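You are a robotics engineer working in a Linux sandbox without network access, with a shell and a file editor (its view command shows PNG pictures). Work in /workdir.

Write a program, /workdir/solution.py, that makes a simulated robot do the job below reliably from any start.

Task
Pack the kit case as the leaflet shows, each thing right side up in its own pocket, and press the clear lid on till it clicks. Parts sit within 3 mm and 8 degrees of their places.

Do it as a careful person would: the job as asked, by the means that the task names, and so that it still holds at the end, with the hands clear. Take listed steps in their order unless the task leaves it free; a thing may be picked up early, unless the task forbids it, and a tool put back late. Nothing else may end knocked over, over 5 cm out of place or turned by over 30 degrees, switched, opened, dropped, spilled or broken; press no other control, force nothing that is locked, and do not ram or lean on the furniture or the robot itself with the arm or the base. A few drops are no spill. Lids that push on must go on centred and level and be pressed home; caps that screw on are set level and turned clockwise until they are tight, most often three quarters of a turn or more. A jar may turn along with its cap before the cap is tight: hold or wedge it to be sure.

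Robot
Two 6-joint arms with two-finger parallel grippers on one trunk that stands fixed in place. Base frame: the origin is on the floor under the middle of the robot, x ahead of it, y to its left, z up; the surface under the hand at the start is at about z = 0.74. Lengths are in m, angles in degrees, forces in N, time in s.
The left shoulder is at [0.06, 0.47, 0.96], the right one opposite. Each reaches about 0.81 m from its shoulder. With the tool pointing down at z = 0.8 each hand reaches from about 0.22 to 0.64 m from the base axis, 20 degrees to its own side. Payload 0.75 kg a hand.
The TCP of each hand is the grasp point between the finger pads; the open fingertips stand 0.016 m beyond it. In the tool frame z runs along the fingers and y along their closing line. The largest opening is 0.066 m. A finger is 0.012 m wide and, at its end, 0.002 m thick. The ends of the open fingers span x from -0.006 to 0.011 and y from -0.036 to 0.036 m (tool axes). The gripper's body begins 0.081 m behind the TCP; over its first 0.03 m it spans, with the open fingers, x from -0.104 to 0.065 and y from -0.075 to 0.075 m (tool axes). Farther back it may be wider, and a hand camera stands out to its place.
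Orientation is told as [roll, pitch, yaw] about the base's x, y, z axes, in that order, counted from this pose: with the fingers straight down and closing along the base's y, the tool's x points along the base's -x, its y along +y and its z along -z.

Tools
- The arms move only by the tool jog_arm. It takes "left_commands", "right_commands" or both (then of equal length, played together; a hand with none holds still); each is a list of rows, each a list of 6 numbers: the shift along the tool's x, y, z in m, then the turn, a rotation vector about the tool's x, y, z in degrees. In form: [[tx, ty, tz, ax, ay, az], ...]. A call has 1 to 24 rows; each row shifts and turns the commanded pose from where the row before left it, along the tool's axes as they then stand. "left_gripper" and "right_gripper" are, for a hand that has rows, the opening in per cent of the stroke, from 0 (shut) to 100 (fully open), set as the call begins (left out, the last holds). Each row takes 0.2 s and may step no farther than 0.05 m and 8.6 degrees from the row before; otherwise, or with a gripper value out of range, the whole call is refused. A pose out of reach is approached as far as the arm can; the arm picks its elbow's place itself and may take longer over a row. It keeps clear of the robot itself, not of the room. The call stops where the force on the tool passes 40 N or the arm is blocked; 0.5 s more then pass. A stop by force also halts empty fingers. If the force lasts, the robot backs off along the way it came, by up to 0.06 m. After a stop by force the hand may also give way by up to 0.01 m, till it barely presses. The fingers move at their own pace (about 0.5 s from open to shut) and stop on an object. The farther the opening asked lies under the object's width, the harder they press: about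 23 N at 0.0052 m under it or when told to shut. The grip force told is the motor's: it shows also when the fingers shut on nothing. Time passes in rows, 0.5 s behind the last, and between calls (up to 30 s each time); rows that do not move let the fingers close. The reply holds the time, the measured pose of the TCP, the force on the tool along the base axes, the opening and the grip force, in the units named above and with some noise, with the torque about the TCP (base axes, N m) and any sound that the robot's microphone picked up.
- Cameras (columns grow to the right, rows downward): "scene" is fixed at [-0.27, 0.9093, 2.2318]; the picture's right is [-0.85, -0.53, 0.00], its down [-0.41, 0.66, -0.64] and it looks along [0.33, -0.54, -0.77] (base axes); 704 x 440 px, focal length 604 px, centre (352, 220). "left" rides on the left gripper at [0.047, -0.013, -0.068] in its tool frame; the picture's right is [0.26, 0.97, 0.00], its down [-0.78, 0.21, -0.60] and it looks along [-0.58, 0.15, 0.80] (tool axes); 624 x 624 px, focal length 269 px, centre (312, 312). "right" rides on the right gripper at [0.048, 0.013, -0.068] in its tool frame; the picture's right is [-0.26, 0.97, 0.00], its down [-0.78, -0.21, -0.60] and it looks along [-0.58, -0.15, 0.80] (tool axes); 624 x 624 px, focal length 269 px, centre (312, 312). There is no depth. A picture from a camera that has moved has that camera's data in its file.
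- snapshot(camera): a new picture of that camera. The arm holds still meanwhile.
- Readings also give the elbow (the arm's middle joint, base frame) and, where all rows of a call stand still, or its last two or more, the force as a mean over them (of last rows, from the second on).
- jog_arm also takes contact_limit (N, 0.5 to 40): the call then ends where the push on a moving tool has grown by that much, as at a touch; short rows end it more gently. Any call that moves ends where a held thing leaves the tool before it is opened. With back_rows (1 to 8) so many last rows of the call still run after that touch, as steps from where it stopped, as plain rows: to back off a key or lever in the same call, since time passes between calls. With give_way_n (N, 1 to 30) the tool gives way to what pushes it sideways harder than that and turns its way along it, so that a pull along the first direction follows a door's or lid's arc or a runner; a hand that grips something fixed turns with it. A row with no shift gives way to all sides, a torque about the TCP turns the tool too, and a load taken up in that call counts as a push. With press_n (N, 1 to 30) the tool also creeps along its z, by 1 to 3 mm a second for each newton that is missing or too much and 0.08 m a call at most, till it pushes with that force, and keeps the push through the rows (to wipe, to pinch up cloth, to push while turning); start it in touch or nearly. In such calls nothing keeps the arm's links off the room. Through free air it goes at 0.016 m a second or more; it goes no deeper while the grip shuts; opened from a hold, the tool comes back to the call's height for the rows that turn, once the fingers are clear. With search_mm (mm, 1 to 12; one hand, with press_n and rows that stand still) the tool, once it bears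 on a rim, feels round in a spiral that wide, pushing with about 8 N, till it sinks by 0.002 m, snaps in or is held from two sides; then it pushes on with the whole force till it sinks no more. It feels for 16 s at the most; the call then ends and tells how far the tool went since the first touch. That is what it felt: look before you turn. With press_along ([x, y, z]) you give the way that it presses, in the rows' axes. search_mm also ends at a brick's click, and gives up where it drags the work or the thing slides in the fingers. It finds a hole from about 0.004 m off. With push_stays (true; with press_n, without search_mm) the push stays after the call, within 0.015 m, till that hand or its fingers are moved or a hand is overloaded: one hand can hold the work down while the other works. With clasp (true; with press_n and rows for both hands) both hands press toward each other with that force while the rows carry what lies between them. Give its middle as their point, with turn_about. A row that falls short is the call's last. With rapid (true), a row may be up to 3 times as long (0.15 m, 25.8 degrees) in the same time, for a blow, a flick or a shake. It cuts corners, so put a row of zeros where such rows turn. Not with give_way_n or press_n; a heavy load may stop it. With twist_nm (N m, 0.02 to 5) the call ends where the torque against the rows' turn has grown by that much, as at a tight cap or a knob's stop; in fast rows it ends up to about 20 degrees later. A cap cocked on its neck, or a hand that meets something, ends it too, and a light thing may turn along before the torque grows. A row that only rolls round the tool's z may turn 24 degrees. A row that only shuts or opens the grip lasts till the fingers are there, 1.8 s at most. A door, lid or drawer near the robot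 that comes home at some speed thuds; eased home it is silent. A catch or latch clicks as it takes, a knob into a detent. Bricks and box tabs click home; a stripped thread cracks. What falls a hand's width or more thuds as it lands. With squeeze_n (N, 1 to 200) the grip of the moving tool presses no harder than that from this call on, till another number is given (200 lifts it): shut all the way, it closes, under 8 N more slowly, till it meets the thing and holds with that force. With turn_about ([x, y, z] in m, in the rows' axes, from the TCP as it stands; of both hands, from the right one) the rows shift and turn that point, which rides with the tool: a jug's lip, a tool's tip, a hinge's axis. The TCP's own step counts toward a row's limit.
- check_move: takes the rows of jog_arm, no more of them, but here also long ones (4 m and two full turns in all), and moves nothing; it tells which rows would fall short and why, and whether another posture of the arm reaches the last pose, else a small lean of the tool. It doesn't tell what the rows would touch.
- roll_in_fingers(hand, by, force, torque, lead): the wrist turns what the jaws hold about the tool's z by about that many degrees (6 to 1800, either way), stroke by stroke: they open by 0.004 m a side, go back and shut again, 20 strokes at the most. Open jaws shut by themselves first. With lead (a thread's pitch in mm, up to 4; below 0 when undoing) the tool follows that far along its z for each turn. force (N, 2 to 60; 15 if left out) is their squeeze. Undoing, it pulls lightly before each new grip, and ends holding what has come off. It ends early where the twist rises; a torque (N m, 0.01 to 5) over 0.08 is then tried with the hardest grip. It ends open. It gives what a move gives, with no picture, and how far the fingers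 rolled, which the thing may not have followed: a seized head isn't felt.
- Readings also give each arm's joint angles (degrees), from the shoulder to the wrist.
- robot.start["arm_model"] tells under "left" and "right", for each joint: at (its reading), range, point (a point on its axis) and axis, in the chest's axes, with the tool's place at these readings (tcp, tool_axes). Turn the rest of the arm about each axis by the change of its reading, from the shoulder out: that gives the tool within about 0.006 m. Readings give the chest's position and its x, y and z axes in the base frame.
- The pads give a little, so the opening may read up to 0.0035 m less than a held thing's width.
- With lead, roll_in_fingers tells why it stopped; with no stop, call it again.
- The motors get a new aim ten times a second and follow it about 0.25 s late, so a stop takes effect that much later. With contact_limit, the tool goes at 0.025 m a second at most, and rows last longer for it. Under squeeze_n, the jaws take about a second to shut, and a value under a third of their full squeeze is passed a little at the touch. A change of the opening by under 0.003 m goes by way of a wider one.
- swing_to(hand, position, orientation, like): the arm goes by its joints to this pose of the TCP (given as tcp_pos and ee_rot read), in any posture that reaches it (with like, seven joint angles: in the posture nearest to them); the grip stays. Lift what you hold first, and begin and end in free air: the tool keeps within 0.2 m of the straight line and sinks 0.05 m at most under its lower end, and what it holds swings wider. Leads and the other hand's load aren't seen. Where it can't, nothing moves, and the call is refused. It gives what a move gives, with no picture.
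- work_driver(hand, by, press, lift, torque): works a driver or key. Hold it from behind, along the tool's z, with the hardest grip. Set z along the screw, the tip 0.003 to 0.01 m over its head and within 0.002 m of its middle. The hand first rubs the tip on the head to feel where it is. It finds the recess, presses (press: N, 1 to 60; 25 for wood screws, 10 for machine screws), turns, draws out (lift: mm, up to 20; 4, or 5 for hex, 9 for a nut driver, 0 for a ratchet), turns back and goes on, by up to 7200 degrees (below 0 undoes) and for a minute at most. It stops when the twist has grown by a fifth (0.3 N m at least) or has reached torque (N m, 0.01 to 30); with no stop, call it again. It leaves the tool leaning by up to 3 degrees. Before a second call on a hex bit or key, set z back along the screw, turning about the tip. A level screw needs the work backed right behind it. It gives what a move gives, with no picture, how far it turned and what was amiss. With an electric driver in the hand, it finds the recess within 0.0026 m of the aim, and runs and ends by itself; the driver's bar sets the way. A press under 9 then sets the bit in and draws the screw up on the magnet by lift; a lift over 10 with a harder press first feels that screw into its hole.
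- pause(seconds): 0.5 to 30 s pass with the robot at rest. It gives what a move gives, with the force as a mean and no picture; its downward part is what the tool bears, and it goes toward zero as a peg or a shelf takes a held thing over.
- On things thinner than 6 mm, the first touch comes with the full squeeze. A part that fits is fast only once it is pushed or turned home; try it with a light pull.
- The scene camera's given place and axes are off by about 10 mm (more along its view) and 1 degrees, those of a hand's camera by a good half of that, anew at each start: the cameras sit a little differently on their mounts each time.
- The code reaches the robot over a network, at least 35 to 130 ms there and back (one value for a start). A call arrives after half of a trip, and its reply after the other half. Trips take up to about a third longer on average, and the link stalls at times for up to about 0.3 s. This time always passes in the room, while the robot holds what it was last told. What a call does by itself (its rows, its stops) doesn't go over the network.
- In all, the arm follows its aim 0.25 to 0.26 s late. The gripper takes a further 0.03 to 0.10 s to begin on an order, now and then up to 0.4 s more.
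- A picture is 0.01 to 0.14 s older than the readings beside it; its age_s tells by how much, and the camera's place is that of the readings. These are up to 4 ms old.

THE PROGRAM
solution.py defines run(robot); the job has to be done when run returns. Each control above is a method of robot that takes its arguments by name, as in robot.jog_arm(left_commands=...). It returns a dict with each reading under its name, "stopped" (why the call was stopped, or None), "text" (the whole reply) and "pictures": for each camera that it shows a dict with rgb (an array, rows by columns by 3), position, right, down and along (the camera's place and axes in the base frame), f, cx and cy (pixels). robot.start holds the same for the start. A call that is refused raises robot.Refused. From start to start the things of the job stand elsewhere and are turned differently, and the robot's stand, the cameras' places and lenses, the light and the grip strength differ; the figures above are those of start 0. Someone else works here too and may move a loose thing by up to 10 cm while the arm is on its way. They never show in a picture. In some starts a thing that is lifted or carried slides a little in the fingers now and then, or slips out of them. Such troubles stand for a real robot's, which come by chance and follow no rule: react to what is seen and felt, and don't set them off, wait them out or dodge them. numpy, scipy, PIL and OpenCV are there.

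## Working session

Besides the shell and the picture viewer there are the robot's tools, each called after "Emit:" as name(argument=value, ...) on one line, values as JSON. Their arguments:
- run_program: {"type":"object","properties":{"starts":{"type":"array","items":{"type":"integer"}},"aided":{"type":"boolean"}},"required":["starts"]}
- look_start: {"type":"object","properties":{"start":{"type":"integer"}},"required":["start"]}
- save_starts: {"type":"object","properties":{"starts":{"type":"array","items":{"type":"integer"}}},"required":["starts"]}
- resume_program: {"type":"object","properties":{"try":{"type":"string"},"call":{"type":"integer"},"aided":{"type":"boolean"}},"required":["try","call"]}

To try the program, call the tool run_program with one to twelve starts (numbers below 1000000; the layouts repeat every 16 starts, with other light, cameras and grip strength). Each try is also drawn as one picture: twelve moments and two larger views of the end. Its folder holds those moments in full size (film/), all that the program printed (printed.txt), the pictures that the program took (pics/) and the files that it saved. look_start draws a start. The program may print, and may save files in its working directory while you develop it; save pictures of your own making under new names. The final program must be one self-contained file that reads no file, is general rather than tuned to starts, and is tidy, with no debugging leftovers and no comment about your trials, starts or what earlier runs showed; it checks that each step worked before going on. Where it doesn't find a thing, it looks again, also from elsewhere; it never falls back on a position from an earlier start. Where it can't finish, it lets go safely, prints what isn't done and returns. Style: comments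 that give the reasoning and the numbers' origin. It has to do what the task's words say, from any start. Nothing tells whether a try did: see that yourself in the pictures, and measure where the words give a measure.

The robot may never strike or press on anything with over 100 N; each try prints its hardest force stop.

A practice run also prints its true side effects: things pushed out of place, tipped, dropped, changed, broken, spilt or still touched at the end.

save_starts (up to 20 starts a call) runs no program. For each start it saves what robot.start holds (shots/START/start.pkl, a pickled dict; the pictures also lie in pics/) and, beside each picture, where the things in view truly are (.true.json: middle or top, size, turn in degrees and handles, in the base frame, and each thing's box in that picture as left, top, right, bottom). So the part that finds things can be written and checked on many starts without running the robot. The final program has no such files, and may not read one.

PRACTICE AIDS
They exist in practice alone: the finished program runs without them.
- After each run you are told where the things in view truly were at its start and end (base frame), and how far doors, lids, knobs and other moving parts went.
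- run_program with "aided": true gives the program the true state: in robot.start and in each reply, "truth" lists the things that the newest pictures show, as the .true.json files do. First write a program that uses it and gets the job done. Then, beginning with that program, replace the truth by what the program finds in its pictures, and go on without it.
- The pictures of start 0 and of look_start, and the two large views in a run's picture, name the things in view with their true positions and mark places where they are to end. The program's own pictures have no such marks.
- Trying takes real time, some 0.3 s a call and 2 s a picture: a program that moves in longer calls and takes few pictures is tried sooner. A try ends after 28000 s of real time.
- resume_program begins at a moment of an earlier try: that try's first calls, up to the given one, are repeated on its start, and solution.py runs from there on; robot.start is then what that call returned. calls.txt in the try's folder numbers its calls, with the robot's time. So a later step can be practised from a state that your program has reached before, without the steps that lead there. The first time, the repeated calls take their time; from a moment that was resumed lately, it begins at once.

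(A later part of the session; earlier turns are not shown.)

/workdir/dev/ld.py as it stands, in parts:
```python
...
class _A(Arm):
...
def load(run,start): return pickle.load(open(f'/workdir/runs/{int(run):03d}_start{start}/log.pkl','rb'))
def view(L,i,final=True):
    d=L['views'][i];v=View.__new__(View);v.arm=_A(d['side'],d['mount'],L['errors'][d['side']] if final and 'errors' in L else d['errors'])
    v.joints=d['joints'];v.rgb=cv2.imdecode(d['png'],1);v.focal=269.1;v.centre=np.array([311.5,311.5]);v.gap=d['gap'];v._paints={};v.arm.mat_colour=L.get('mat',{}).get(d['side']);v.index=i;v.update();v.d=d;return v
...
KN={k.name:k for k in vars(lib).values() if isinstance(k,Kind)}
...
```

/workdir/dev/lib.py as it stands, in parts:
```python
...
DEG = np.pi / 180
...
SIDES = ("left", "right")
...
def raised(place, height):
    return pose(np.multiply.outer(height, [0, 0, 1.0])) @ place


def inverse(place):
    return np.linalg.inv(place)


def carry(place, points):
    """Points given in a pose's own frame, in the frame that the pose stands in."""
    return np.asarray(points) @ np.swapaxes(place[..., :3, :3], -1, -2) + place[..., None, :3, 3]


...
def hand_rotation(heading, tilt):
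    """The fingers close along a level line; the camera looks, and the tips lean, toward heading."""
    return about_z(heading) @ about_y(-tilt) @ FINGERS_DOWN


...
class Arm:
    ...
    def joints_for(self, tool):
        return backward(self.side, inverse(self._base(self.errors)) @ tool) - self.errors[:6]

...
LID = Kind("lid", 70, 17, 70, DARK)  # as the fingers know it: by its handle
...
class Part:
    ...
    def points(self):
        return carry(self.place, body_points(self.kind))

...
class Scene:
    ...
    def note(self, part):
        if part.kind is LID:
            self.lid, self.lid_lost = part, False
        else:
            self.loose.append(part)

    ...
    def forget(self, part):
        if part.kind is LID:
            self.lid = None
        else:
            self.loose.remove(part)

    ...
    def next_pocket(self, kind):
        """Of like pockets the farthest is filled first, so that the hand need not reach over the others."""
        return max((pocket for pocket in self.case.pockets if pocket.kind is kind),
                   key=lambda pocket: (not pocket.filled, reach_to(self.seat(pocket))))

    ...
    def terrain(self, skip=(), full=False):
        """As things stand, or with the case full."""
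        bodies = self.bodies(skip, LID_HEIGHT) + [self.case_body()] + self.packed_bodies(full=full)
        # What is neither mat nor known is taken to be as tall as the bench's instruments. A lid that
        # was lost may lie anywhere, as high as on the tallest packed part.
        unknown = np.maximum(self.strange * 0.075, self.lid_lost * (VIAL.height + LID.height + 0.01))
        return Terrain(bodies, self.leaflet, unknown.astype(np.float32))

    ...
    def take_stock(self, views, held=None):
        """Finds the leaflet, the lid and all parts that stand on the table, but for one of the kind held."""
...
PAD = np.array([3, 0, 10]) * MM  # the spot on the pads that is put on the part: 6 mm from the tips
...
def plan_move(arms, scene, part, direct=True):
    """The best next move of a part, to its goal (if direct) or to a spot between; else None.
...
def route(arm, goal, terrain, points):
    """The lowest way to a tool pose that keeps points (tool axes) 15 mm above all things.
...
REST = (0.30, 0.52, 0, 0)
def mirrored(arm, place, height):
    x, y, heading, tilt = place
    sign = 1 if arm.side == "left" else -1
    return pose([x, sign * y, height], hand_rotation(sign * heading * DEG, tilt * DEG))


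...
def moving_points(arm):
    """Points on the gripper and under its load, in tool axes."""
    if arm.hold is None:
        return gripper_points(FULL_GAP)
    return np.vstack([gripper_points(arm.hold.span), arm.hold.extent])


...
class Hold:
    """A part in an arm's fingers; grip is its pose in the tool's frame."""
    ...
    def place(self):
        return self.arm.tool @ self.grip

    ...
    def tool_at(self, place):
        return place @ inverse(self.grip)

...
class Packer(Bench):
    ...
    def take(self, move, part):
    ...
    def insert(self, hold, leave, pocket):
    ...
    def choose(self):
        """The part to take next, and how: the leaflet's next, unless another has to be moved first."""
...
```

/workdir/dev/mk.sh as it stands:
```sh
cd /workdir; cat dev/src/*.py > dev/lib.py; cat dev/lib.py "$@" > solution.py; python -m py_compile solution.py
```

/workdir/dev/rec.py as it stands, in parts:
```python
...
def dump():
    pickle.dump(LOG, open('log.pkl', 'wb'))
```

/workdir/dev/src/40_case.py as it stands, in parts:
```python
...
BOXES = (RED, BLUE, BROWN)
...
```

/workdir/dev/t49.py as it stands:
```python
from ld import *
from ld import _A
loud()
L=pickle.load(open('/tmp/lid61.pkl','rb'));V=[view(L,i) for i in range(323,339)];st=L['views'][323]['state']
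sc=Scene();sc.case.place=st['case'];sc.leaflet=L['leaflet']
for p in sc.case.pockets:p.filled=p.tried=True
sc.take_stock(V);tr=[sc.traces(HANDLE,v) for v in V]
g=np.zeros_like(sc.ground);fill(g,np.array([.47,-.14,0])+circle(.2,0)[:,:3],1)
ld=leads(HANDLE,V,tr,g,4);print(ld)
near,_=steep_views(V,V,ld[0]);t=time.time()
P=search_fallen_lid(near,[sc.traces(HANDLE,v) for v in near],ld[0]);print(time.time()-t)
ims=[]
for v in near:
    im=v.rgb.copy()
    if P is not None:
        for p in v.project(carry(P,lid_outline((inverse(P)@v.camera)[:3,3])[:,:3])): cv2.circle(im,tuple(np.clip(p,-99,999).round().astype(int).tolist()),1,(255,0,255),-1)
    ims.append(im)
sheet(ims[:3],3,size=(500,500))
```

```bash
cd /workdir && cat dev/src/70_plan.py; cat dev/ld.py dev/rec.py dev/e8.py dev/e13.py
```

```text
# ---------------------------------------------------------------- choosing a grasp
# Far places are reached only with the fingers leaning outward. A part keeps the lean that it was
# taken with, so one lean has to suit both ends; where none does, it is set down on the way.

PAD = np.array([3, 0, 10]) * MM  # the spot on the pads that is put on the part: 6 mm from the tips
TILTS = np.arange(-30, 56, 5) * DEG
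HOVER = 0.05                     # over a grasp: high enough to see under the part that is held
SPARE_AT_PICK, SPARE_AT_RELEASE = 14 * MM, 5 * MM  # opening beyond the part's width
LEAST_DEPTH = 4.5 * MM           # a foot that reads so deep is in its pocket, not on the lip
RELAY_COST = 3


def grip_height(kind):
    """Of PAD over the part's foot: near the top, as the lower half sinks into the pocket."""
    if kind is BALL:
        return kind.height / 2
    return kind.height - (11 * MM if kind is LID else 6 * MM + 0.35 * (kind.height - 22 * MM))


def sink_depth(grasps):
    """How deep a part can go into its pocket while the fingertips stay 1.5 mm over the foam."""
    tips = carry(grasps, np.array([(x, 0, FINGER[0, 0]) for x in FINGER[0, 1:3]]))[..., 2].min(-1)
    return np.minimum(tips - 1.5 * MM, POCKET_DEPTH - MM)


def span(kind, grasp):
    """The size of a part between the fingers."""
    return kind.sizes[np.abs(grasp[:3, 1]).argmax()]


def opening(kind, grasp, spare):
    return min(span(kind, grasp) + spare, FULL_GAP)


def ways_of(kind):
    """The ways to hold a part, each the tool's pose in its frame, and a cost for each."""
    shifts = [0.0] if kind.length < 0.06 or kind is LID else [0.0, -15 * MM]  # a long one may be taken nearer by
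    tilt, shift = (a.ravel() for a in np.meshgrid(TILTS, shifts))
    grasps = pose(np.outer(shift, [1, 0, 0]) + [0, 0, grip_height(kind)], hand_rotation(0 * tilt, tilt)) @ pose(-PAD)
    return grasps, (tilt / (45 * DEG)) ** 2 + (shift != 0) * 1.0


def turns_of(kind, rolls=(0,)):
    """The turns that leave a part as it is, each rolled about the grip, and a cost for each.

    The pads square up a part that they meet rolled, so it ends up in the fingers all the same.
    """
    heading, roll = (a.ravel() * DEG for a in np.meshgrid(np.arange(0, 360, 10 if kind.round else 180), rolls))
    grip = pose([0, 0, grip_height(kind)])
    rolled = grip @ pose(rotation=turn(np.outer(roll, [1, 0, 0]))) @ inverse(grip)
    return pose(rotation=about_z(heading)) @ rolled, np.abs(roll) / DEG * 0.7


def grasp_costs(arm, tools, terrain, gap, slack):
    """How awkward each of the tool poses is; infinite where out of reach or in something's way."""
    costs = np.full(tools.shape[:-2], np.inf)
    fine = tools[..., 2, 2] < -0.5  # leaning farther, the housing meets the table
    q = arm.joints_for(tools[fine])
    room = np.minimum(leeway(arm.side, q), leeway(arm.side, arm.joints_for(raised(tools[fine], HOVER)))) + slack
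    fine[fine], q, room = room > 0, q[room > 0], room[room > 0]
    # A hand that looks outward has its camera on the free side and its wrist far from any end.
    costs[fine] = (terrain.crowding(carry(tools[fine], gripper_points(gap))) + 3 / (1 + room / (2 * DEG)) ** 1.5
                   + 0.2 * q[:, 5] ** 2 + 0.5 * q[:, 3] ** 2 + (35 * DEG / q[:, 2]) ** 4)
    return costs


def best_turns(arms, terrain, kind, places, grasps, spare, slack=0.0, rolls=(0,)):
    """By arm and grasp, the least cost of that grasp at a place, and the turn that has it."""
    turns, turn_costs = turns_of(kind, rolls)
    tools = places @ turns @ grasps[:, None]
    costs = turn_costs + np.array([grasp_costs(arm, tools, terrain, opening(kind, grasps[0], spare), slack) for arm in arms])
    return costs.min(2), turns[costs.argmin(2)]


def picks(arms, terrain, part, grasps):
    rolls = (0,) if part.kind.round else (0, -8, 8, -16, 16)
    return best_turns(arms, terrain, part.kind, part.place, grasps, SPARE_AT_PICK, rolls=rolls)


def soon_hemmed_in(arms, scene, part):
    """Whether a part can be taken now, but hardly once the packed parts stand in the hand's way."""
    if reach_to(part.place) < 0.66:
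        return False  # so near, the hand is free to stand upright
    now, later = (picks(arms, scene.terrain([part], full), part, ways_of(part.kind)[0])[0].min() for full in (False, True))
    return later > now + 2 * RELAY_COST


class Move:
    """An arm takes a part at place @ take @ grasp and lets it go at goal @ leave @ grasp.

    spot is the goal where that is only a stop on the way; spare is how wide the fingers come down.
    """

    def __init__(self, cost, arm, grasp, take, leave, spot, spare=SPARE_AT_PICK):
        self.cost, self.arm, self.grasp = cost, arm, grasp
        self.take, self.leave, self.spot, self.spare = take, leave, spot, spare


def all_ways(kind):
    """Grasps on a part from all round, a set for each size that the fingers span; a box also by its ends."""
    around = about_y(np.arange(0, 360, 10) * DEG)
    around = np.r_[around, about_z(np.pi) @ around]
    across = [(kind.width, (0, 0, 0)), (kind.height, (90, 0, 0))] + [(kind.length, (0, 0, 90))] * (not kind.round)
    spots = grid((0, -24, 24) if kind in BOXES else 0, 0, kind.height / 2 / MM)[:, None]
    # 3 mm short of the middle, the fingertips clear the table even beside the thinnest part.
    return [(pose(spots, turn(np.multiply(way, DEG)) @ around) @ pose(-PAD - [0, 0, 3 * MM])).reshape(-1, 4, 4)
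            for size, way in across if size + SPARE_AT_PICK <= FULL_GAP]


def can_be_taken(arms, scene, part, without):
    """Whether some hand could take a part if the others named were away."""
    terrain = scene.terrain([part] + without)
    return any(np.isfinite(best_turns(arms, terrain, part.kind, part.place, way, SPARE_AT_PICK)[0].min())
               for way in ([ways_of(part.kind)[0]] if part.upright else all_ways(part.kind)))


def plan_righting(arms, scene, part):
    """The first of the moves that stand a fallen or hemmed-in part up in the open; else None.

    The hand leans from -40 to 55 degrees, so a move can turn a part by a quarter about the line
    that the fingers close on. Worth is what it still takes from a place to get the part upright.
    """
    kind, terrain, held = part.kind, scene.terrain([part]), isinstance(part, Hold)
    ways = ([inverse(part.grip)[None]] if held else []) + all_ways(kind)
    grasps = np.concatenate(ways)
    spots = scene.free_spots(terrain, (np.hypot(*TRAY) if kind is LID else kind.sizes.max()) / 2 + 25 * MM)
    spots = [spot for spot in spots if 0.25 < reach_to(pose([*spot, TABLE])) < 0.55]
    places = np.array([round_middle(kind, [*spot, TABLE + np.abs(stance[2]) @ kind.sizes / 2], about_z(yaw * DEG) @ stance)
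                       for spot in spots[::len(spots) // 14 + 1] for stance in stances(kind) for yaw in range(0, 360, 45)])
    if not len(places):
        return None
    costs = np.array([[np.concatenate([grasp_costs(arm, place @ way, terrain, opening(kind, way[0], SPARE_AT_PICK), 0)
                                       for way in ways]) for arm in arms] for place in places])
    costs += (grasps[:, :3, 2] @ places[:, 2, :3].T + 1).T[:, None]  # the less lean, the better
    costs += np.abs(carry(grasps, [PAD])[:, 0, 0]) / (12 * MM)       # and the nearer the middle
    worth = np.where(places[:, 2, 2] > 0.5, 0, np.inf)
    for _ in range(3):
        onward = (costs + worth[:, None, None]).min(0)
        worth = np.minimum(worth, (costs + onward).min((1, 2)) + 3 * RELAY_COST)
    ends = costs + worth[:, None, None]
    for spare in (SPARE_AT_PICK, SPARE_AT_PICK / 2):
        if held:
            start, turns = np.full(ends.shape[1:], np.inf), np.tile(np.eye(4), ends.shape[1:] + (1, 1))
            start[arms.index(part.arm), 0] = 0
        else:
            start, turns = (np.concatenate(column, 1) for column in
                            zip(*(best_turns(arms, terrain, kind, part.place, way, spare) for way in ways)))
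        total = start + ends
        end, k, way = np.unravel_index(total.argmin(), total.shape)
        if np.isfinite(total.min()):
            note('   righting', spare / MM, start[k, way], costs[end, k, way], worth[end], 'to lean', lean_of(places[end]) / DEG, 'tilt', np.arcsin((places[end] @ grasps[way])[2, 0]) / DEG, 'span', span(kind, grasps[way]) / MM)  # dev
            return Move(total.min(), arms[k], grasps[way], turns[k, way], np.eye(4), places[end], spare)
    return None


def plan_move(arms, scene, part, direct=True):
    """The best next move of a part, to its goal (if direct) or to a spot between; else None.

    The part stands somewhere, or is a Hold, whose arm and grasp are given.
    """
    if not part.upright:
        return plan_righting(arms, scene, part)
    kind, terrain, held = part.kind, scene.terrain([part]), isinstance(part, Hold)
    grasps, way_costs = ways_of(kind)
    if held:
        grasps, way_costs = np.r_[grasps, [inverse(part.grip)]], np.r_[way_costs, 0]

    def best(start, end, spot=None):
        total = start[0] + end[0] + way_costs
        k, way = np.unravel_index(total.argmin(), total.shape)
        return Move(total[k, way], arms[k], grasps[way], start[1][k, way], end[1][k, way], spot)

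    short = (POCKET_DEPTH - sink_depth(grasps)) * (kind is not LID)
    costs, turns = best_turns(arms, terrain, kind, raised(scene.goal(kind), short)[:, None], grasps, SPARE_AT_RELEASE, held * DEG)
    costs[:, short > POCKET_DEPTH - LEAST_DEPTH] = np.inf
    # Setting a part in is the delicate end: the more the hand leans, the worse it sees and pushes.
    end = 1.3 * costs + (np.arccos(-grasps[:, 2, 2].clip(-1, 1)) / (22 * DEG)) ** 2, turns
    if held:
        start = np.full(costs.shape, np.inf), turns
        start[0][arms.index(part.arm), -1] = 0
    else:
        start = picks(arms, terrain, part, grasps)
    move = best(start, end)
    move.cost += 0 if direct else np.inf
    least = (start[0] + way_costs).min() + (end[0] + way_costs).min() + RELAY_COST
    if move.cost > least + 1:
        # A part that is to wait there must leave its neighbours room to be taken.
        radius = (np.hypot(*TRAY) if kind is LID else kind.length) / 2 + (15 if kind is scene.next_kind else 40) * MM
        spots = sorted(scene.free_spots(terrain, radius),
                       key=lambda spot: max(np.linalg.norm(spot - SHOULDER[side][:2]) for side in SIDES))
        for spot in spots[:12] + spots[12:200:4]:
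            for yaw in [0] if kind.round else np.arange(0, 180, 30) * DEG:
                place = level_pose(*spot, TABLE, yaw)
                between = best_turns(arms, terrain, kind, place, grasps, SPARE_AT_PICK)
                first = best(start, between, place)
                first.cost += best(between, end).cost + RELAY_COST
                if first.cost < move.cost:
                    move = first
            if move.cost < least + 2:
                break
    if np.isfinite(move.cost):
        return move
    return None if kind is LID else plan_righting(arms, scene, part)


# ---------------------------------------------------------------- the way through the air

def sweep(arm, start, end, speed=0.035):
    """Joint angles that change evenly from start to end, about speed metres and 7 degrees a row."""
    apart = np.linalg.norm(forward(arm.side, end)[:3, 3] - forward(arm.side, start)[:3, 3])
    count = int(max(np.abs(end - start).max() / (7 * DEG), apart / speed)) + 1
    return [start + (end - start) * k / count for k in range(1, count + 1)]


def route(arm, goal, terrain, points):
    """The lowest way to a tool pose that keeps points (tool axes) 15 mm above all things.

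    Straight up, across, and straight down; where the leaflet juts into the sweep, or the height
    is out of reach, the arm draws in toward its shoulder on the way. If it can, it also stays
    above the tallest part, as one may have been moved into the way unseen.
    """
    def lifted(tool, level):
        tools = raised(tool, np.linspace(0, max(0, level - tool[2, 3]), 8))
        return tools[np.cumprod(leeway(arm.side, arm.joints_for(tools[1:])) > -2 * DEG).sum()]

    start, options = arm.tool, []
    for extra in np.arange(0, 0.3, 0.01):
        level = min(start[2, 3], goal[2, 3]) + extra
        ends = [lifted(end, level) for end in (start, goal)]
        first, last = (arm.joints_for(end) for end in ends)
        for draw_in in (0, 0.05, 0.12):
            stops = [first, last]
            for share in (0.15, 0.85) if draw_in else ():
                middle = arm.true_pose(first + (last - first) * share)
                inward = (SHOULDER[arm.side] - middle[:3, 3]) * [1, 1, 0]
                middle = raised(pose(inward / np.linalg.norm(inward) * draw_in) @ middle, max(0, level - middle[2, 3]))
                stops.insert(-1, arm.joints_for(middle))
            checked = np.array([first] + [q for a, b in zip(stops, stops[1:]) for q in sweep(arm, a, b, 0.015)])
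            room = leeway(arm.side, checked)
            if room.min() >= min(-3 * DEG, room[0]):
                swept = carry(arm.true_pose(checked), points)
                lack = max(15 * MM - terrain.headroom(swept).min(), 0)
                low = max(TABLE + VIAL.height + 10 * MM - swept[..., 2].min(), 0)
                options.append((round(lack + 0.1 * low, 4), extra + draw_in, lack, ends, stops))
        if any(option[0] == 0 for option in options):
            break
    _, _, lack, ends, stops = min(options, key=lambda option: option[:2], default=(0, 0, np.inf, 0, 0))
    if lack > 15 * MM:
        raise Trouble(f"the {arm.side} arm has no clear way")
    up = arm.straight(ends[0]) if ends[0][2, 3] > start[2, 3] + MM else []
    down = arm.straight(goal, start=ends[1]) if ends[1][2, 3] > goal[2, 3] + MM else []
    return up + [q for a, b in zip(stops, stops[1:]) for q in sweep(arm, a, b)] + down
import sys;sys.path.insert(0,'/workdir/dev')
from lib import *
import lib;lib.note=lambda *a:None
def wrapped(a,p=2*np.pi): return (a+p/2)%p-p/2
import lib,pickle,glob,time
np.set_printoptions(precision=2,suppress=True,linewidth=200)
class _A(Arm):
    def __init__(s,side,mount,errors): s.side,s.read_mount,s.errors=side,mount,errors
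def load(run,start): return pickle.load(open(f'/workdir/runs/{int(run):03d}_start{start}/log.pkl','rb'))
def view(L,i,final=True):
    d=L['views'][i];v=View.__new__(View);v.arm=_A(d['side'],d['mount'],L['errors'][d['side']] if final and 'errors' in L else d['errors'])
    v.joints=d['joints'];v.rgb=cv2.imdecode(d['png'],1);v.focal=269.1;v.centre=np.array([311.5,311.5]);v.gap=d['gap'];v._paints={};v.arm.mat_colour=L.get('mat',{}).get(d['side']);v.index=i;v.update();v.d=d;return v
def sheet(ims,cols,out='/tmp/a.png',size=None):
    if size: ims=[cv2.resize(i,size,interpolation=cv2.INTER_AREA if size[0]<i.shape[1] else cv2.INTER_CUBIC) for i in ims]
    ims=list(ims)+[np.zeros_like(ims[0])]*(-len(ims)%cols)
    cv2.imwrite(out,np.vstack([np.hstack(ims[i:i+cols]) for i in range(0,len(ims),cols)])[...,::-1])
def label(im,t): im=im.copy();cv2.putText(im,str(t),(4,18),0,.6,(255,0,255),2);return im
def masked(v,m=None):
    im=v.rgb.copy();c,_=cv2.findContours(v.open if m is None else m,cv2.RETR_LIST,cv2.CHAIN_APPROX_NONE);cv2.drawContours(im,c,-1,(0,255,0),1);return im
def old(run,tags,L):
    out=[]
    for l in pickle.load(open(f'/workdir/runs/{run:03d}_start0/log.pkl','rb')):
        if l['tag'] in tags:
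            m=[d['mount'] for d in L['views'] if d['side']==l['h']][0]
            out.append(View(_A(l['h'],m,L['errors'][l['h']]),l['pic'],l['rd'][l['h']+'_finger_gap']))
    return out
KINDS={'red switch box':RED,'brown switch box':BROWN,'blue switch box':BLUE,'white controller pack':PACK,'purple ball':BALL,'black ball seat':SEAT,'cable tin':TIN,'tenting leg':LEG,'brass knob':KNOB,'screw vial':VIAL,'lube pot':LUBE}
import json
def truth(s,L=None):
    T=[]
    for k in (s%16,(s-116)%16+116):
      for f in sorted(glob.glob(f'/workdir/shots/{k}/pics/*.true.json')):
        d=json.load(open(f));T+=(d if isinstance(d,list) else d.get('things',d))
    if L: T+=L['truth'] or []
    if L and 'scene' in L: T+=L['scene'].get('truth') or []
    U=[]
    for t in T:
        if not any(u['name']==t['name'] and np.abs(np.subtract(u['centre'],t['centre'])).max()<.006 for u in U):U.append(t)
    return U
def true_parts(s,L):
    T=truth(s,L);c=[t for t in T if t['name']=='kit case'][0]
    W=L['case']@inverse(level_pose(*c['centre'][:2],FOAM_TOP,c['yaw']*DEG))
    return [(KINDS[t['name']],W@level_pose(*t['centre'][:2],TABLE,t['yaw']*DEG+(np.pi/2 if 'pack' in t['name'] else 0))) for t in T if t['name'] in KINDS]
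def crop(v,P,kind,size=130,draw=True,span=1.1,im=None):
    c=carry(P,[[0,0,kind.height/2]])[0];u=v.project(c);r=max(kind.length,kind.height*1.2)*span/np.linalg.norm(c-v.camera[:3,3])*269*.75
    k=size/2/r;M=np.array([[k,0,size/2-k*u[0]],[0,k,size/2-k*u[1]]]);o=cv2.warpAffine(v.rgb if im is None else im,M,(size,size),flags=cv2.INTER_CUBIC)
    if draw:
        for p in v.project(carry(P,part_outline(kind,(inverse(P)@v.camera)[:3,3])[:,:3]))@M[:,:2].T+M[:,2]:
            x,y=p.round().astype(int)
            if 0<=x<size and 0<=y<size:o[y,x]=(255,0,255)
    return o
def visible(v,P,kind,far=.3):
    X=carry(P,body_points(kind));return sample(v.open,v.project(X)[None]).all() and np.linalg.norm(P[:2,3]-v.camera[:2,3])<far
KN={k.name:k for k in vars(lib).values() if isinstance(k,Kind)}
def subject(v):
    st=v.d['state']
    if 'hold' in st: return KN[st['hold'][0]],v.tool@st['hold'][1]
    if 'part' in st: return KN[st['part'][0]],st['part'][1]
def runs_of(L,tag):
    out=[];prev=None
    for i,d in enumerate(L['views']):
        if d['tag']==tag:
            if prev==i-1: out[-1].append(i)
            else: out.append([i])
            prev=i
    return out
def rebuild(L,idx):
    V=[view(L,i) for i in idx];st=L['views'][idx[-1]]['state']
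    arms=[_A(side,[d['mount'] for d in L['views'] if d['side']==side][0],L['errors'][side]) for side in SIDES]
    sc=Scene();sc.case.place=st['case'];sc.leaflet=L.get('leaflet')
    for p,f in zip(sc.case.pockets,st['filled']):p.tried=f
    sc.take_stock(V);return sc,arms,V
def loud(): lib.note=lambda *a:print(*[np.round(x,2) if isinstance(x,(np.ndarray,float)) else x for x in a])


# ---- development only: keeps every view and reply
import pickle, time, sys, traceback
LOG = {'views': [], 'moves': [], 'notes': []}
_look = look
def look(arm, *a, **k):
    v = _look(arm, *a, **k)
    LOG['views'].append(dict(tag=sys._getframe(1).f_code.co_name, side=arm.side, joints=v.joints, gap=v.gap, errors=arm.errors.copy(),
        mount=arm.read_mount, png=cv2.imencode('.png', v.rgb)[1], time=arm.reply['time'], state=STATE()))
    v.index = len(LOG['views']) - 1
    return v
STATE = lambda: None
_follow = Arm.follow
def follow(self, path, *a, **k):
    q0 = self.joints; b = self.bias.copy()
    r = True
    try: _follow(self, path, *a, **k)
    except Trouble: note('STOP', self.reply['stopped'], self.reply['text'][:300]); raise
    LOG['moves'].append(dict(side=self.side, q0=q0, want=path[-1], got=self.joints, n=len(path), bias=b, time=self.reply['time'], ok=r,
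        force=self.reply[self.side + '_force'], gap=self.gap, by=sys._getframe(2).f_code.co_name))
Arm.follow = follow
_notes = open('notes.txt', 'w')
def note(*a):
    print(*['[' + ' '.join('%.1f' % v for v in x.ravel()) + ']' if isinstance(x, np.ndarray) else '%.2f' % x if isinstance(x, (float, np.floating)) else x for x in a], file=_notes, flush=True)
def dump():
    pickle.dump(LOG, open('log.pkl', 'wb'))

def run(robot):
    global STATE
    snap, last = robot.snapshot, {}
    class R:
        def __getattr__(s, k): return getattr(robot, k)
        def snapshot(s, **k): r = snap(**k); last['truth'] = r.get('truth'); return r
    try:
        p = Packer(R()); sc = p.scene
        def STATE():
            f = sys._getframe(2); d = dict(case=sc.case.place, filled=[k.filled for k in sc.case.pockets], loose=[(k.kind.name, k.place) for k in sc.loose], lid=sc.lid and sc.lid.place, truth=last.get('truth'))
            L = f.f_locals
            if p.hold: d['hold'] = (p.hold.kind.name, p.hold.grip)
            if 'part' in L: d['part'] = (L['part'].kind.name, L['part'].place)
            if 'mouth' in L: d['mouth'] = L['mouth']
            LOG['errors'] = {s: a.errors for s, a in p.arms.items()}; LOG['mat'] = {s: a.mat_colour for s, a in p.arms.items()}; LOG['leaflet'] = sc.leaflet
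            if not sc.loose and not any(d['filled']): LOG['case'] = sc.case.place
            return d
        LOG['truth'] = robot.start.get('truth')
        p.pack(); p.rest(); note('DONE', p.arms['left'].reply['time'], p.arms['right'].reply['time'])
    except Exception as e: note(traceback.format_exc()); print('exception', e)
    dump()

# ---- development only: drops parts on purpose
DROP = dict(p=0.3, done=set(), rng=None, kinds=None)
_travel = Bench.travel
def travel(self, arm, goal):
    hold = arm.hold
    if DROP['rng'] is None: DROP['rng'] = np.random.default_rng(int(arm.robot.start['left_tcp_pos'][2] * 1e4) + SEED)
    rng = DROP['rng']; step = sum(k.filled for k in self.scene.case.pockets)
    if hold and sys._getframe(1).f_code.co_name == 'bring' and step not in DROP['done'] and hold.kind is self.scene.next_kind:
        DROP['done'].add(step)
        if rng.random() < CHANCE.get(hold.kind.name, CHANCE['any']):
            path = route(arm, goal, self.scene.terrain(), moving_points(arm)); z = arm.true_pose(np.array(path))[:, 2, 3]
            ok = np.flatnonzero(z > min(z.max() - 0.015, z[0] + 0.03))
            arm.follow(path[:rng.choice(ok) + 1])
            terrain = self.scene.terrain()
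            for _ in range(50 * (hold.kind not in (LID, BALL, TIN, SEAT))):
                a = rng.uniform(0, 6.3); mid = middle_of(hold.kind, hold.place) + [0, 0, .008]
                tool = hold.tool_at(round_middle(hold.kind, mid, turn(np.r_[np.cos(a), np.sin(a), 0] * rng.uniform(20, 55) * DEG) @ hold.place[:3, :3]))
                if leeway(arm.side, arm.joints_for(tool)) > 3 * DEG and terrain.headroom(carry(tool, moving_points(arm))) > 0.003 and np.abs(arm.joints_for(tool) - arm.joints).max() < 1.3:
                    arm.go(tool); break
            note('DROP', hold.kind.name, middle_of(hold.kind, hold.place) / MM, lean_of(hold.place) / DEG)
            arm.set_gap(hold.span + 0.004); arm.set_gap(0)
            raise Trouble('dropped on purpose')
    _travel(self, arm, goal)
Bench.travel = travel
```

```bash
cd /workdir/dev && cp -r src src_v5 && ls -la /tmp/lid61.pkl && sh mk.sh dev/rec.py dev/e8.py; python t49.py; grep -n -A40 'DROP lid' ../runs/027_start61/notes.txt | cut -c1-200 | head -70
```

```text
-rw-r--r-- 1 agent agent 65290881 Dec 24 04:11 /tmp/lid61.pkl
   stock [('lid', 1)]
[array([ 0.48, -0.05,  0.84]), array([0.55, 0.03, 0.85]), array([ 0.28, -0.06,  0.85]), array([ 0.4 , -0.16,  0.85])]
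   fallen lid [323, 327, 328, 336] [476.  -54.  837.6] [ 473.35 -108.88  763.69] lean 14.28 yaw 69.04 161 0.21
5.21977972984314
403:DROP lid [470.6 -141.1 841.0] 0.38
404-TROUBLE dropped on purpose
405-find_case 165 0.35
406-find_case again 2 165 0.35
407-   pocket red switch box False 0.10 0.10 0.41 0.42 [0.2 -1.3 -1.2]
408-   pocket brown switch box False 0.00 0.00 0.29 0.41 [-1.3 -6.2 1.6]
409-   pocket blue switch box False 0.01 0.01 0.87 0.87 [-1.3 0.7 0.3]
410-   pocket cable tin False 0.20 0.13 0.29 0.25 [1.1 -1.7 9.1]
411-   pocket ball seat False 0.04 0.03 0.27 0.22 [-0.0 0.5 6.5]
412-   pocket ball False 0.04 0.09 0.16 0.27 [-1.9 0.2 6.6]
413-   pocket controller pack False 0.05 0.05 0.53 0.53 [-1.2 -0.7 0.5]
414-   pocket controller pack False 0.19 0.19 0.87 0.88 [-1.0 0.4 1.0]
415-   pocket lube pot False 0.00 0.00 0.60 0.49 [0.0 0.6 5.1]
416-   pocket screw vial False 0.02 0.02 0.60 0.76 [2.4 2.6 0.7]
417-   pocket tenting leg False -0.01 -0.01 0.48 0.48 [-0.8 0.2 1.8]
418-   pocket tenting leg False 0.01 0.01 0.11 0.12 [-0.5 -0.2 3.5]
419-   pocket tenting leg False 0.00 0.00 0.01 0.01 [-0.2 -0.1 3.9]
420-   pocket tenting leg False 0.04 0.04 0.23 0.29 [-0.2 -0.2 -1.9]
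421-   stock [('red switch box', 1), ('blue switch box', 1), ('brown switch box', 1), ('controller pack', 2), ('cable tin', 1), ('ball', 1), ('ball seat', 1), ('lube pot', 1), ('tenting leg', 3), ('li
422-   fallen red switch box [339, 340, 341, 342] [526.0 0.0 774.0] [526.0 -28.3 761.6] lean 0.56 coarse 0.58 close 0.54 top [0.3 0.0 1.0] merit 0.54 other 0.46
423-   fallen blue switch box [343, 344, 345, 346] [528.0 -226.0 766.0] [529.4 -197.8 761.1] lean 0.67 coarse 0.74 close 0.58 top [0.6 0.0 1.0] merit 0.58 other 0.50
424-   fallen brown switch box [347, 348, 349, 350] [398.0 -188.0 806.0] [406.6 -210.5 788.7] lean 4.68 coarse 0.20 close 0.26 top [0.0 0.0 0.5] merit 0.09 other 0.08
425-   fallen brown switch box [351, 352, 353, 354] [578.0 -724.0 790.0] [589.5 -729.2 783.2] lean 89.71 coarse 0.22 close 0.23 top [0.1 0.0 0.9] merit 0.15 other 0.14
426-   fallen brown switch box [355, 356, 357, 358] [578.0 -726.0 774.0] [588.7 -728.9 760.7] lean 95.10 coarse 0.27 close 0.33 top [0.0 0.0 1.0] merit 0.23 other 0.19
427-   fallen brown switch box [359, 360, 361, 362] [328.0 -646.0 750.0] [341.7 -643.9 738.0] lean 2.59 coarse 0.19 close 0.16 top [0.0 0.0 1.0] merit 0.14 other 0.12
428-   fallen controller pack [363, 364, 365, 366] [454.0 -210.0 766.0] [456.1 -196.7 755.6] lean 88.30 coarse 0.53 close 0.31 top [0.2 0.0 0.0] merit 0.20 other 0.20
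429-   fallen controller pack [367, 368, 369, 370] [478.0 -224.0 766.0] [468.0 -218.7 761.6] lean 179.44 coarse 0.78 close 0.64 top [] merit 0.54 other 0.52
430-   fallen controller pack [371, 372, 373, 374] [524.0 -32.0 782.0] [536.4 -29.5 782.9] lean 0.68 coarse 0.32 close 0.24 top [0.3 0.0 0.0] merit 0.13 other 0.12
431-   fallen controller pack [375, 376, 377, 378] [474.0 -180.0 758.0] [470.9 -180.1 769.6] lean 89.49 coarse 0.40 close 0.23 top [1.0 0.0 0.0] merit 0.15 other 0.14
432-   fallen cable tin [383, 384, 385, 386] [416.0 -176.0 798.0] [410.8 -172.0 787.9] lean 75.77 coarse 0.33 close 0.24 top [0.3 0.0] merit 0.20 other 0.19
433-   fallen ball seat [399, 400, 401, 402] [504.0 -54.0 750.0] [486.4 -48.6 749.3] lean 92.12 coarse 0.51 close 0.36 top [1.0 0.4 1.0] merit 0.36 other 0.30
434-   fallen ball seat [403, 404, 405, 406] [498.0 -90.0 750.0] [488.0 -78.8 744.8] lean 97.48 coarse 0.56 close 0.33 top [1.0 0.8 1.0] merit 0.33 other 0.25
435-   fallen ball seat [407, 408, 409, 410] [494.0 -152.0 750.0] [480.3 -175.1 743.4] lean 89.24 coarse 0.54 close 0.31 top [1.0 0.6 1.0] merit 0.31 other 0.26
436-   fallen ball seat [411, 412, 413, 414] [428.0 -44.0 766.0] [447.5 -68.4 755.1] lean 88.47 coarse 0.42 close 0.23 top [1.0 0.9 1.0] merit 0.23 other 0.21
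437-   fallen lube pot [427, 428, 429, 430] [472.0 -648.0 750.0] [481.8 -646.2 745.5] lean 84.60 coarse 0.37 close 0.24 top [0.6 0.1] merit 0.23 other 0.22
438-   fallen tenting leg [431, 432, 433, 434] [438.0 -152.0 774.0] [455.6 -164.1 764.5] lean 62.03 coarse 0.62 close 0.31 top [0.4 0.5] merit 0.26 other 0.25
439-   fallen tenting leg [435, 436, 437, 438] [484.0 -36.0 750.0] [479.6 -46.9 751.0] lean 85.27 coarse 0.49 close 0.35 top [1.0 0.5] merit 0.35 other 0.34
440-   fallen tenting leg [439, 440, 441, 442] [486.0 -88.0 758.0] [468.9 -87.1 747.6] lean 85.37 coarse 0.50 close 0.34 top [1.0 0.6] merit 0.34 other 0.30
441-   fallen tenting leg [443, 444, 445, 446] [366.0 -258.0 758.0] [358.3 -262.1 765.6] lean 92.91 coarse 0.47 close 0.30 top [0.0 0.0] merit 0.21 other 0.21
442-   fallen lid [447, 448, 449, 450] [484.0 -34.0 726.2] [476.7 -66.2 722.8] lean 4.01 coarse 0.21 close 0.16 top [0.6 0.2] merit 0.12 other 0
443-   fallen lid [451, 452, 453, 454] [438.0 -154.0 758.2] [412.4 -120.9 759.4] lean 5.16 coarse 0.29 close 0.15 top [0.6 0.5] merit 0.14 other 0
```

View /tmp/a.png

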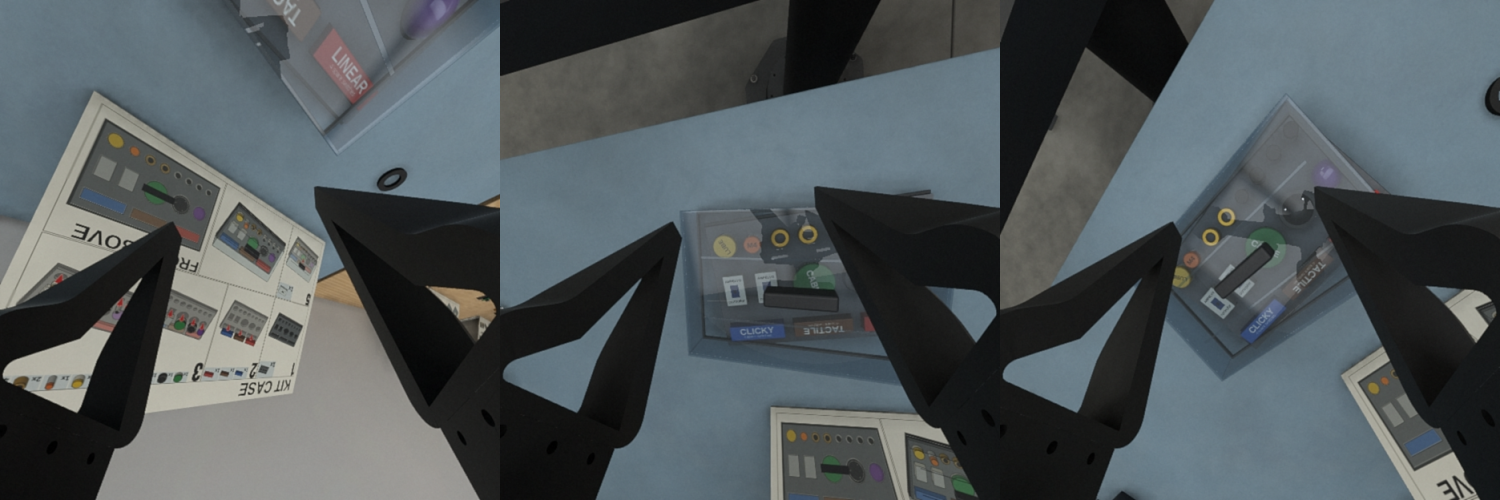

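```bash
cd /workdir/dev && cat t33.py; echo ------; cat t42.py; echo -----; cat ed.py; cat sum.py; ls ../runs | tail -40
```

```text
from ld import *
from ld import _A
# offline dry run of survey + planner on recorded calibrations
lib.note=lambda *a:None
from t15 import matcol
import os
def scene_of(s,run=12):
    f=f'/tmp/scene{s}.pkl'
    L=load(run,s);V=[view(L,i) for i in range(len(L['views'])) if i<40];col=matcol(L,V)
    for v in V:v.arm.mat_colour=col[v.arm.side]
    arms=[[v.arm for v in V if v.arm.side==side][0] for side in SIDES]
    sc=Scene();sc.case.place=L['case']
    if os.path.exists(f): 
        d=pickle.load(open(f,'rb'));lid,sc.leaflet,sc.bare,sc.strange=d[:4];sc.loose=[Part(KN[n],P) for n,P in d[4]];sc.lid=Part(LID,lid)
    else:
        sc.take_stock([v for v in V if v.d['tag']=='survey' or v.index%3==0])
        T=true_parts(s,L);print(s,len(sc.loose),'worst',max(min(np.linalg.norm(p.place[:2,3]-Q[:2,3]) for p in sc.loose if p.kind is k) for k,Q in T)*1e3)
        pickle.dump((sc.lid.place,sc.leaflet,sc.bare,sc.strange,[(p.kind.name,p.place) for p in sc.loose]),open(f,'wb'))
    return sc,arms
if __name__=='__main__':
  for s in map(int,sys.argv[1:]):
    sc,arms=scene_of(s);t=time.time();out=''
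    P=Packer.__new__(Packer);P.scene=sc;P.arms={a.side:a for a in arms}
    for _ in range(40):
        try: m,p=P.choose()
        except Trouble as e: out+=' '+str(e);break
        kind=p.kind;sc.forget(p)
        h=Hold(m.arm,kind,inverse(m.grasp));m2=plan_move(arms,sc,h,kind is sc.next_kind)
        out+=' %s:%s%d/%.0f%s%s'%(kind.name[:3],m.arm.side[0],round(np.arcsin(m.grasp[0,2])/DEG),m.cost,'>' if m2.spot is not None else '','!'*((m.spot is None)!=(m2.spot is None)))
        if m2.spot is not None: p.place=m2.spot;sc.note(p)
        elif kind is LID: break
        else: sc.next_pocket(kind).filled=True
    print(s,out,'t%.0f'%(time.time()-t))
------
from ld import *
import os
# regression: first stock on recorded runs
for f in sorted(glob.glob('/workdir/runs/%s_start*'%sys.argv[1])):
    L=pickle.load(open(f+'/log.pkl','rb'));s=int(f.split('start')[1]);t=time.time()
    idx=[i for i,d in enumerate(L['views'][:45]) if d['tag']=='calibrate' or (d['tag']=='sight' and i%3==0 and len(sys.argv)<3)]
    V=[view(L,i) for i in idx];sc=Scene();sc.case.place=L['case'];sc.take_stock(V)
    T=true_parts(s,L)
    e=[(round(min([np.linalg.norm(p.place[:2,3]-Q[:2,3]) for p in sc.loose if p.kind is k]+[.999])*1e3,1),k.name) for k,Q in T]
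    y=[abs(wrapped(yaw_of(p.place)-yaw_of(Q),np.pi))/DEG for k,Q in T for p in sc.loose if p.kind is k and k in BOXES]
    print(s,len(V),len(sc.loose),sc.lid is not None,np.abs(sc.leaflet-L['leaflet']).max().round(3),max(e),'yaw %.1f'%max(y),[k.name for k in SEARCH_ORDER if sc.missing(k)],'%.1fs'%(time.time()-t))
-----
import os;os.chdir('/workdir/dev/src')
def sub(f,a,b,n=1):
    s=open(f).read(); assert s.count(a)>=1,(f,a); assert n!=1 or s.count(a)==1,(f,a,s.count(a)); open(f,'w').write(s.replace(a,b))
def between(f,a,b,new):
    s=open(f).read(); i=s.index(a); j=s.index(b,i) if b else len(s); open(f,'w').write(s[:i]+new+s[j:])
import sys,glob,re
for f in sorted(glob.glob(f'/workdir/runs/{int(sys.argv[1]):03d}_start*/notes.txt')):
    T=open(f).read().split('\n');s=re.findall(r'start(\d+)',f)[0]
    att=' '.join('%s%s'%tuple(l.split()[-3:-1]) for l in T if 'ATTEMPT' in l).replace('0-1','.')
    chk=[float(l.split()[3]) for l in T if l.startswith('   check')]
    print(s,'L%d'%(int(s)%16),'DONE' if any(l.startswith('DONE') for l in T) else 'FAILED','att',att,'| chk %.2f'%min(chk+[9]),'slid',sum('SLID' in l for l in T),'relay',sum('relay' in l for l in T),'press',[l.split()[1] for l in T if l.startswith('   press')])
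    for i,l in enumerate(T):
        if re.search(r'TROUBLE|STOP|ANCHOR|Error|pocket |stock \[\(',l): print('     ',i+1,l.strip()[:170])
017_start35
017_start38
017_start40
017_start42
017_start44
017_start45
018_start33
018_start44
019_start42
020_start42
021_start48
021_start53
021_start62
022_start49
022_start50
022_start51
022_start52
022_start54
022_start55
022_start56
022_start57
022_start58
022_start60
022_start61
022_start63
023_start54
024_start54
025_start48
025_start53
025_start62
026_start49
026_start54
026_start60
026_start61
027_start49
027_start50
027_start54
027_start55
027_start58
027_start61
```

```bash
cd /workdir/dev && cat > t50.py <<'EOF'
from ld import *
from ld import _A
import os
# offline dry run of the planner on recorded calibrations
LOGS={0:(21,48),1:(22,49),2:(22,50),3:(22,51),4:(22,52),5:(21,53),6:(22,54),7:(22,55),8:(22,56),9:(22,57),10:(22,58),12:(22,60),13:(22,61),14:(21,62),15:(22,63)}
def scene_of(k):
    f=f'/tmp/sc{k}.pkl'
    if not os.path.exists(f):
        L=load(*LOGS[k]);idx=[i for i,d in enumerate(L['views'][:45]) if d['tag']=='calibrate' or (d['tag']=='sight' and i%3==0)]
        V=[view(L,i) for i in idx];sc=Scene();sc.case.place=L['case'];sc.take_stock(V)
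        A=[(side,[d['mount'] for d in L['views'] if d['side']==side][0],L['errors'][side]) for side in SIDES]
        pickle.dump((L['case'],sc.lid.place,sc.leaflet,sc.bare,sc.strange,sc.ground,[(p.kind.name,p.place) for p in sc.loose],A),open(f,'wb'))
    d=pickle.load(open(f,'rb'));sc=Scene();sc.case.place,lid,sc.leaflet,sc.bare,sc.strange,sc.ground=d[:6];sc.loose=[Part(KN[n],P) for n,P in d[6]];sc.lid=Part(LID,lid)
    return sc,[_A(*a) for a in d[7]]
class FA(_A):
    hold=None
    @property
    def joints(s): return s.q
def dry(k):
    sc,arms=scene_of(k);t=time.time();out=''
    arms=[FA(a.side,a.read_mount,a.errors) for a in arms]
    for a in arms:a.q=a.joints_for(mirrored(a,REST,1.02))
    P=Packer.__new__(Packer);P.scene=sc;P.arms={a.side:a for a in arms}
    def go(a,goal):
        try: a.q=route(a,goal,sc.terrain(),moving_points(a))[-1];return ''
        except Trouble as e: return '[NOWAY]'
    for _ in range(40):
        try: m,p=P.choose()
        except Trouble as e: out+=' '+str(e);break
        kind=p.kind;a=m.arm;w=p.place@m.take@m.grasp
        for b in arms:
            if b is not a: out+=go(b,mirrored(b,REST,1.02))
        out+=go(a,raised(w,p.points[:,2].max()-carry(w,[PAD])[0,2]+.022));a.q=a.joints_for(w);sc.forget(p)
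        h=a.hold=Hold(a,p,inverse(m.grasp));m2=plan_move(arms,sc,h,kind is sc.next_kind)
        goal=(sc.goal(kind) if m2.spot is None else m2.spot)@m2.leave
        out+=go(a,h.tool_at(raised(goal,.052 if m2.spot is None else .025)))
        out+=' %s:%s%d/%.0f%s%s'%(kind.name.split()[-1][:3] if kind not in BOXES else kind.name[:3].upper(),a.side[0],round(np.arcsin(m.grasp[2,0])/DEG)*-1,m.cost,'>' if m2.spot is not None else '','!'*((m.spot is None)!=(m2.spot is None)))
        a.q=a.joints_for(raised(h.tool_at(goal),.06));a.hold=None
        if m2.spot is not None: p.place=goal;sc.note(p)
        elif kind is LID: break
        else: sc.next_pocket(kind).filled=True
    print(k,out,'t%.0f'%(time.time()-t),flush=True)
if __name__=='__main__':
    for k in map(int,sys.argv[1:]) if sys.argv[1:] else LOGS: dry(k)
EOF
python - <<'EOF'
import sys;sys.path.insert(0,'/workdir/dev')
from ld import *
print(np.arcsin(hand_rotation(0,20*DEG)[2,0])/DEG)
EOF
(python t50.py 0 1 2 3 4 5 6 7 > /tmp/d1.txt 2>&1 &) ; python t50.py 8 9 10 12 13 14 15 > /tmp/d2.txt 2>&1; sleep 40; cat /tmp/d1.txt /tmp/d2.txt
```

```text
-19.999999999999996
0  RED:l25/4 BRO:r5/1 BLU:r-10/1 tin:r25/3 sea:l15/1 bal:l5/0 pac:r-10/1 pac:r-15/10 pot:l-20/5> pot:r-5/1 via:l30/4 kno:l15/2 kno:l30/4 leg:l0/0 leg:r0/1 leg:l0/1 leg:l-15/3 lid:r0/0 t6
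1  RED:r-15/6> RED:l5/3 BRO:r-25/4 BLU:r-15/3 tin:r20/2 sea:l0/0 bal:l0/0 pac:r0/1 pac:r-5/2 pot:l-15/4 via:l10/1 kno:l-5/2 kno:l-15/2 leg:l0/0 leg:l0/0 leg:l0/0 leg:l0/0 lid:r15/1 t7
2  RED:r15/3 BRO:r0/1 BLU:r0/1 tin:l30/4 sea:l20/6> sea:r15/2 bal:l15/7> bal:r25/3 pac:r0/1 pac:r0/2 pot:l5/1 via:l10/1 kno:l15/1 kno:l10/3 leg:l35/5 leg:r30/4 leg:l25/4 leg:l-25/4 lid:r5/1 t5
3  RED:r0/0 BRO:r10/1 BLU:r-25/5 tin:l0/4> tin:r10/1 sea:l5/4> sea:r5/1 bal:l30/4 pac:r-30/5 pac:r10/3 pot:r30/3 via:l25/5> via:r5/1 kno:l5/4> kno:r10/1 kno:l50/8> kno:r5/1 leg:l5/4> leg:r0/0 leg:l5/4> leg:r0/1 leg:l20/4> leg:r0/1 leg:l40/6> leg:r0/1 lid:r0/1 t12
4  RED:r0/1 BRO:r-15/3 BLU:r15/11> BLU:r35/7 tin:l30/4 sea:l20/2 bal:l10/1 pac:r-20/3 pac:r10/3 pot:l40/7> pot:r10/1 via:l0/4> via:r5/1 kno:r-5/2 kno:l-10/5> kno:r-5/1 leg:r20/3 leg:l30/5 leg:l30/4 leg:l25/3 lid:r5/1 t8
5  RED:r5/1 BRO:r0/1 BLU:r-5/1 tin:l0/4> tin:r0/1 sea:l5/4> sea:r5/1 bal:r10/2 pac:r-5/1 pac:r-5/2 pot:r0/0 via:r15/1 kno:r20/2 kno:r25/3 leg:r20/3 leg:r15/2 leg:l25/6> leg:r10/1 leg:l35/7> leg:r5/1 lid:r0/1 t8
6  RED:r40/10 BRO:r-20/3 BLU:r5/2 tin:l-5/4> tin:r10/1 sea:l15/2 bal:l10/1 pac:r0/1 pac:r0/3 pot:r0/0 via:l10/4> via:r0/1 kno:l20/3 kno:l40/9 leg:r5/1 leg:r5/1 leg:l5/1 leg:l25/3 lid:r5/1 t8
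7  RED:r-5/1 BRO:r5/1 BLU:r-20/4 tin:l20/2 sea:l15/2 bal:l15/2 pac:r-15/3 pac:r5/3 pot:r30/3 via:l-5/4> via:r5/1 kno:l-5/4> kno:r5/1 kno:l-5/4> kno:r5/1 leg:r-5/2 leg:r-15/2 leg:r30/5 leg:l25/5 lid:r0/1 t7
8  RED:l25/3 BRO:r-25/6 BLU:r15/9 tin:l35/5 sea:l10/1 bal:l10/1 pac:r0/1 pac:r0/2 pot:l0/4> pot:r0/0 via:l0/4> via:r0/1 kno:l15/2 kno:l25/4 leg:l5/1 leg:l15/2 leg:l0/1 leg:l35/6 lid:r10/1 t6
9  RED:r-5/9> RED:l30/5 BRO:r25/4 BLU:r10/9 tin:r20/2 sea:l0/0 bal:l15/1 pac:r5/1 pac:r-5/2 pot:l10/1 via:l5/1 kno:l5/1 kno:l-10/2 leg:l0/0 leg:l0/1 leg:l-10/1 leg:l-25/3 lid:r15/2 t7
10  RED:r-20/4 BRO:r0/1 BLU:r0/1 tin:r20/2 sea:l20/2 bal:l10/1 pac:r0/1 pac:r-5/2 pot:l-20/5> pot:r-5/1 via:r5/1 kno:r20/2 kno:l35/5 leg:l5/0 leg:l10/1 leg:l10/2 leg:l15/3 lid:r0/1 t5
12  RED:r10/2 BRO:r5/1 BLU:r-5/1 tin:l30/4 sea:l15/3 bal:l10/1 pac:r-5/1 pac:r-5/3 pot:r25/4 via:l-10/4> via:r-5/1 kno:l25/3 kno:r35/6 leg:l5/0 leg:l5/1 leg:r0/2 leg:l-25/4 lid:r0/0 t6
13  kno:r45/8> RED:r-25/4 BRO:r5/2 BLU:r0/13 tin:r25/2 sea:l25/4 bal:l25/3 pac:r0/1 pac:r0/1 pot:l5/4> pot:r0/0 via:r0/1 kno:r0/0 kno:l15/4> kno:r-5/1 leg:l10/1 leg:l10/2 leg:l25/3 leg:l30/4 lid:r0/1 t8
14  RED:r0/7> RED:l20/3 BRO:r-25/5 BLU:r5/1 tin:l20/2 sea:l10/1 bal:l40/7 pac:r0/1 pac:r-5/2 pot:l-5/4> pot:r-5/1 via:r0/0 kno:l10/1 kno:l15/2 leg:l5/1 leg:l5/1 leg:l15/1 leg:r50/10> leg:l0/1 lid:r10/2 t9
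15  RED:r15/3 BRO:r0/1 BLU:r-5/1 tin:r10/1 sea:l15/1 bal:r5/1 pac:r-5/1 pac:r-20/4 pot:l-10/4> pot:r-5/1 via:l-10/4> via:r-5/1 kno:l20/2 kno:l30/5 leg:l0/0 leg:l5/1 leg:r-5/1 leg:l20/2 lid:r0/1 t6
```

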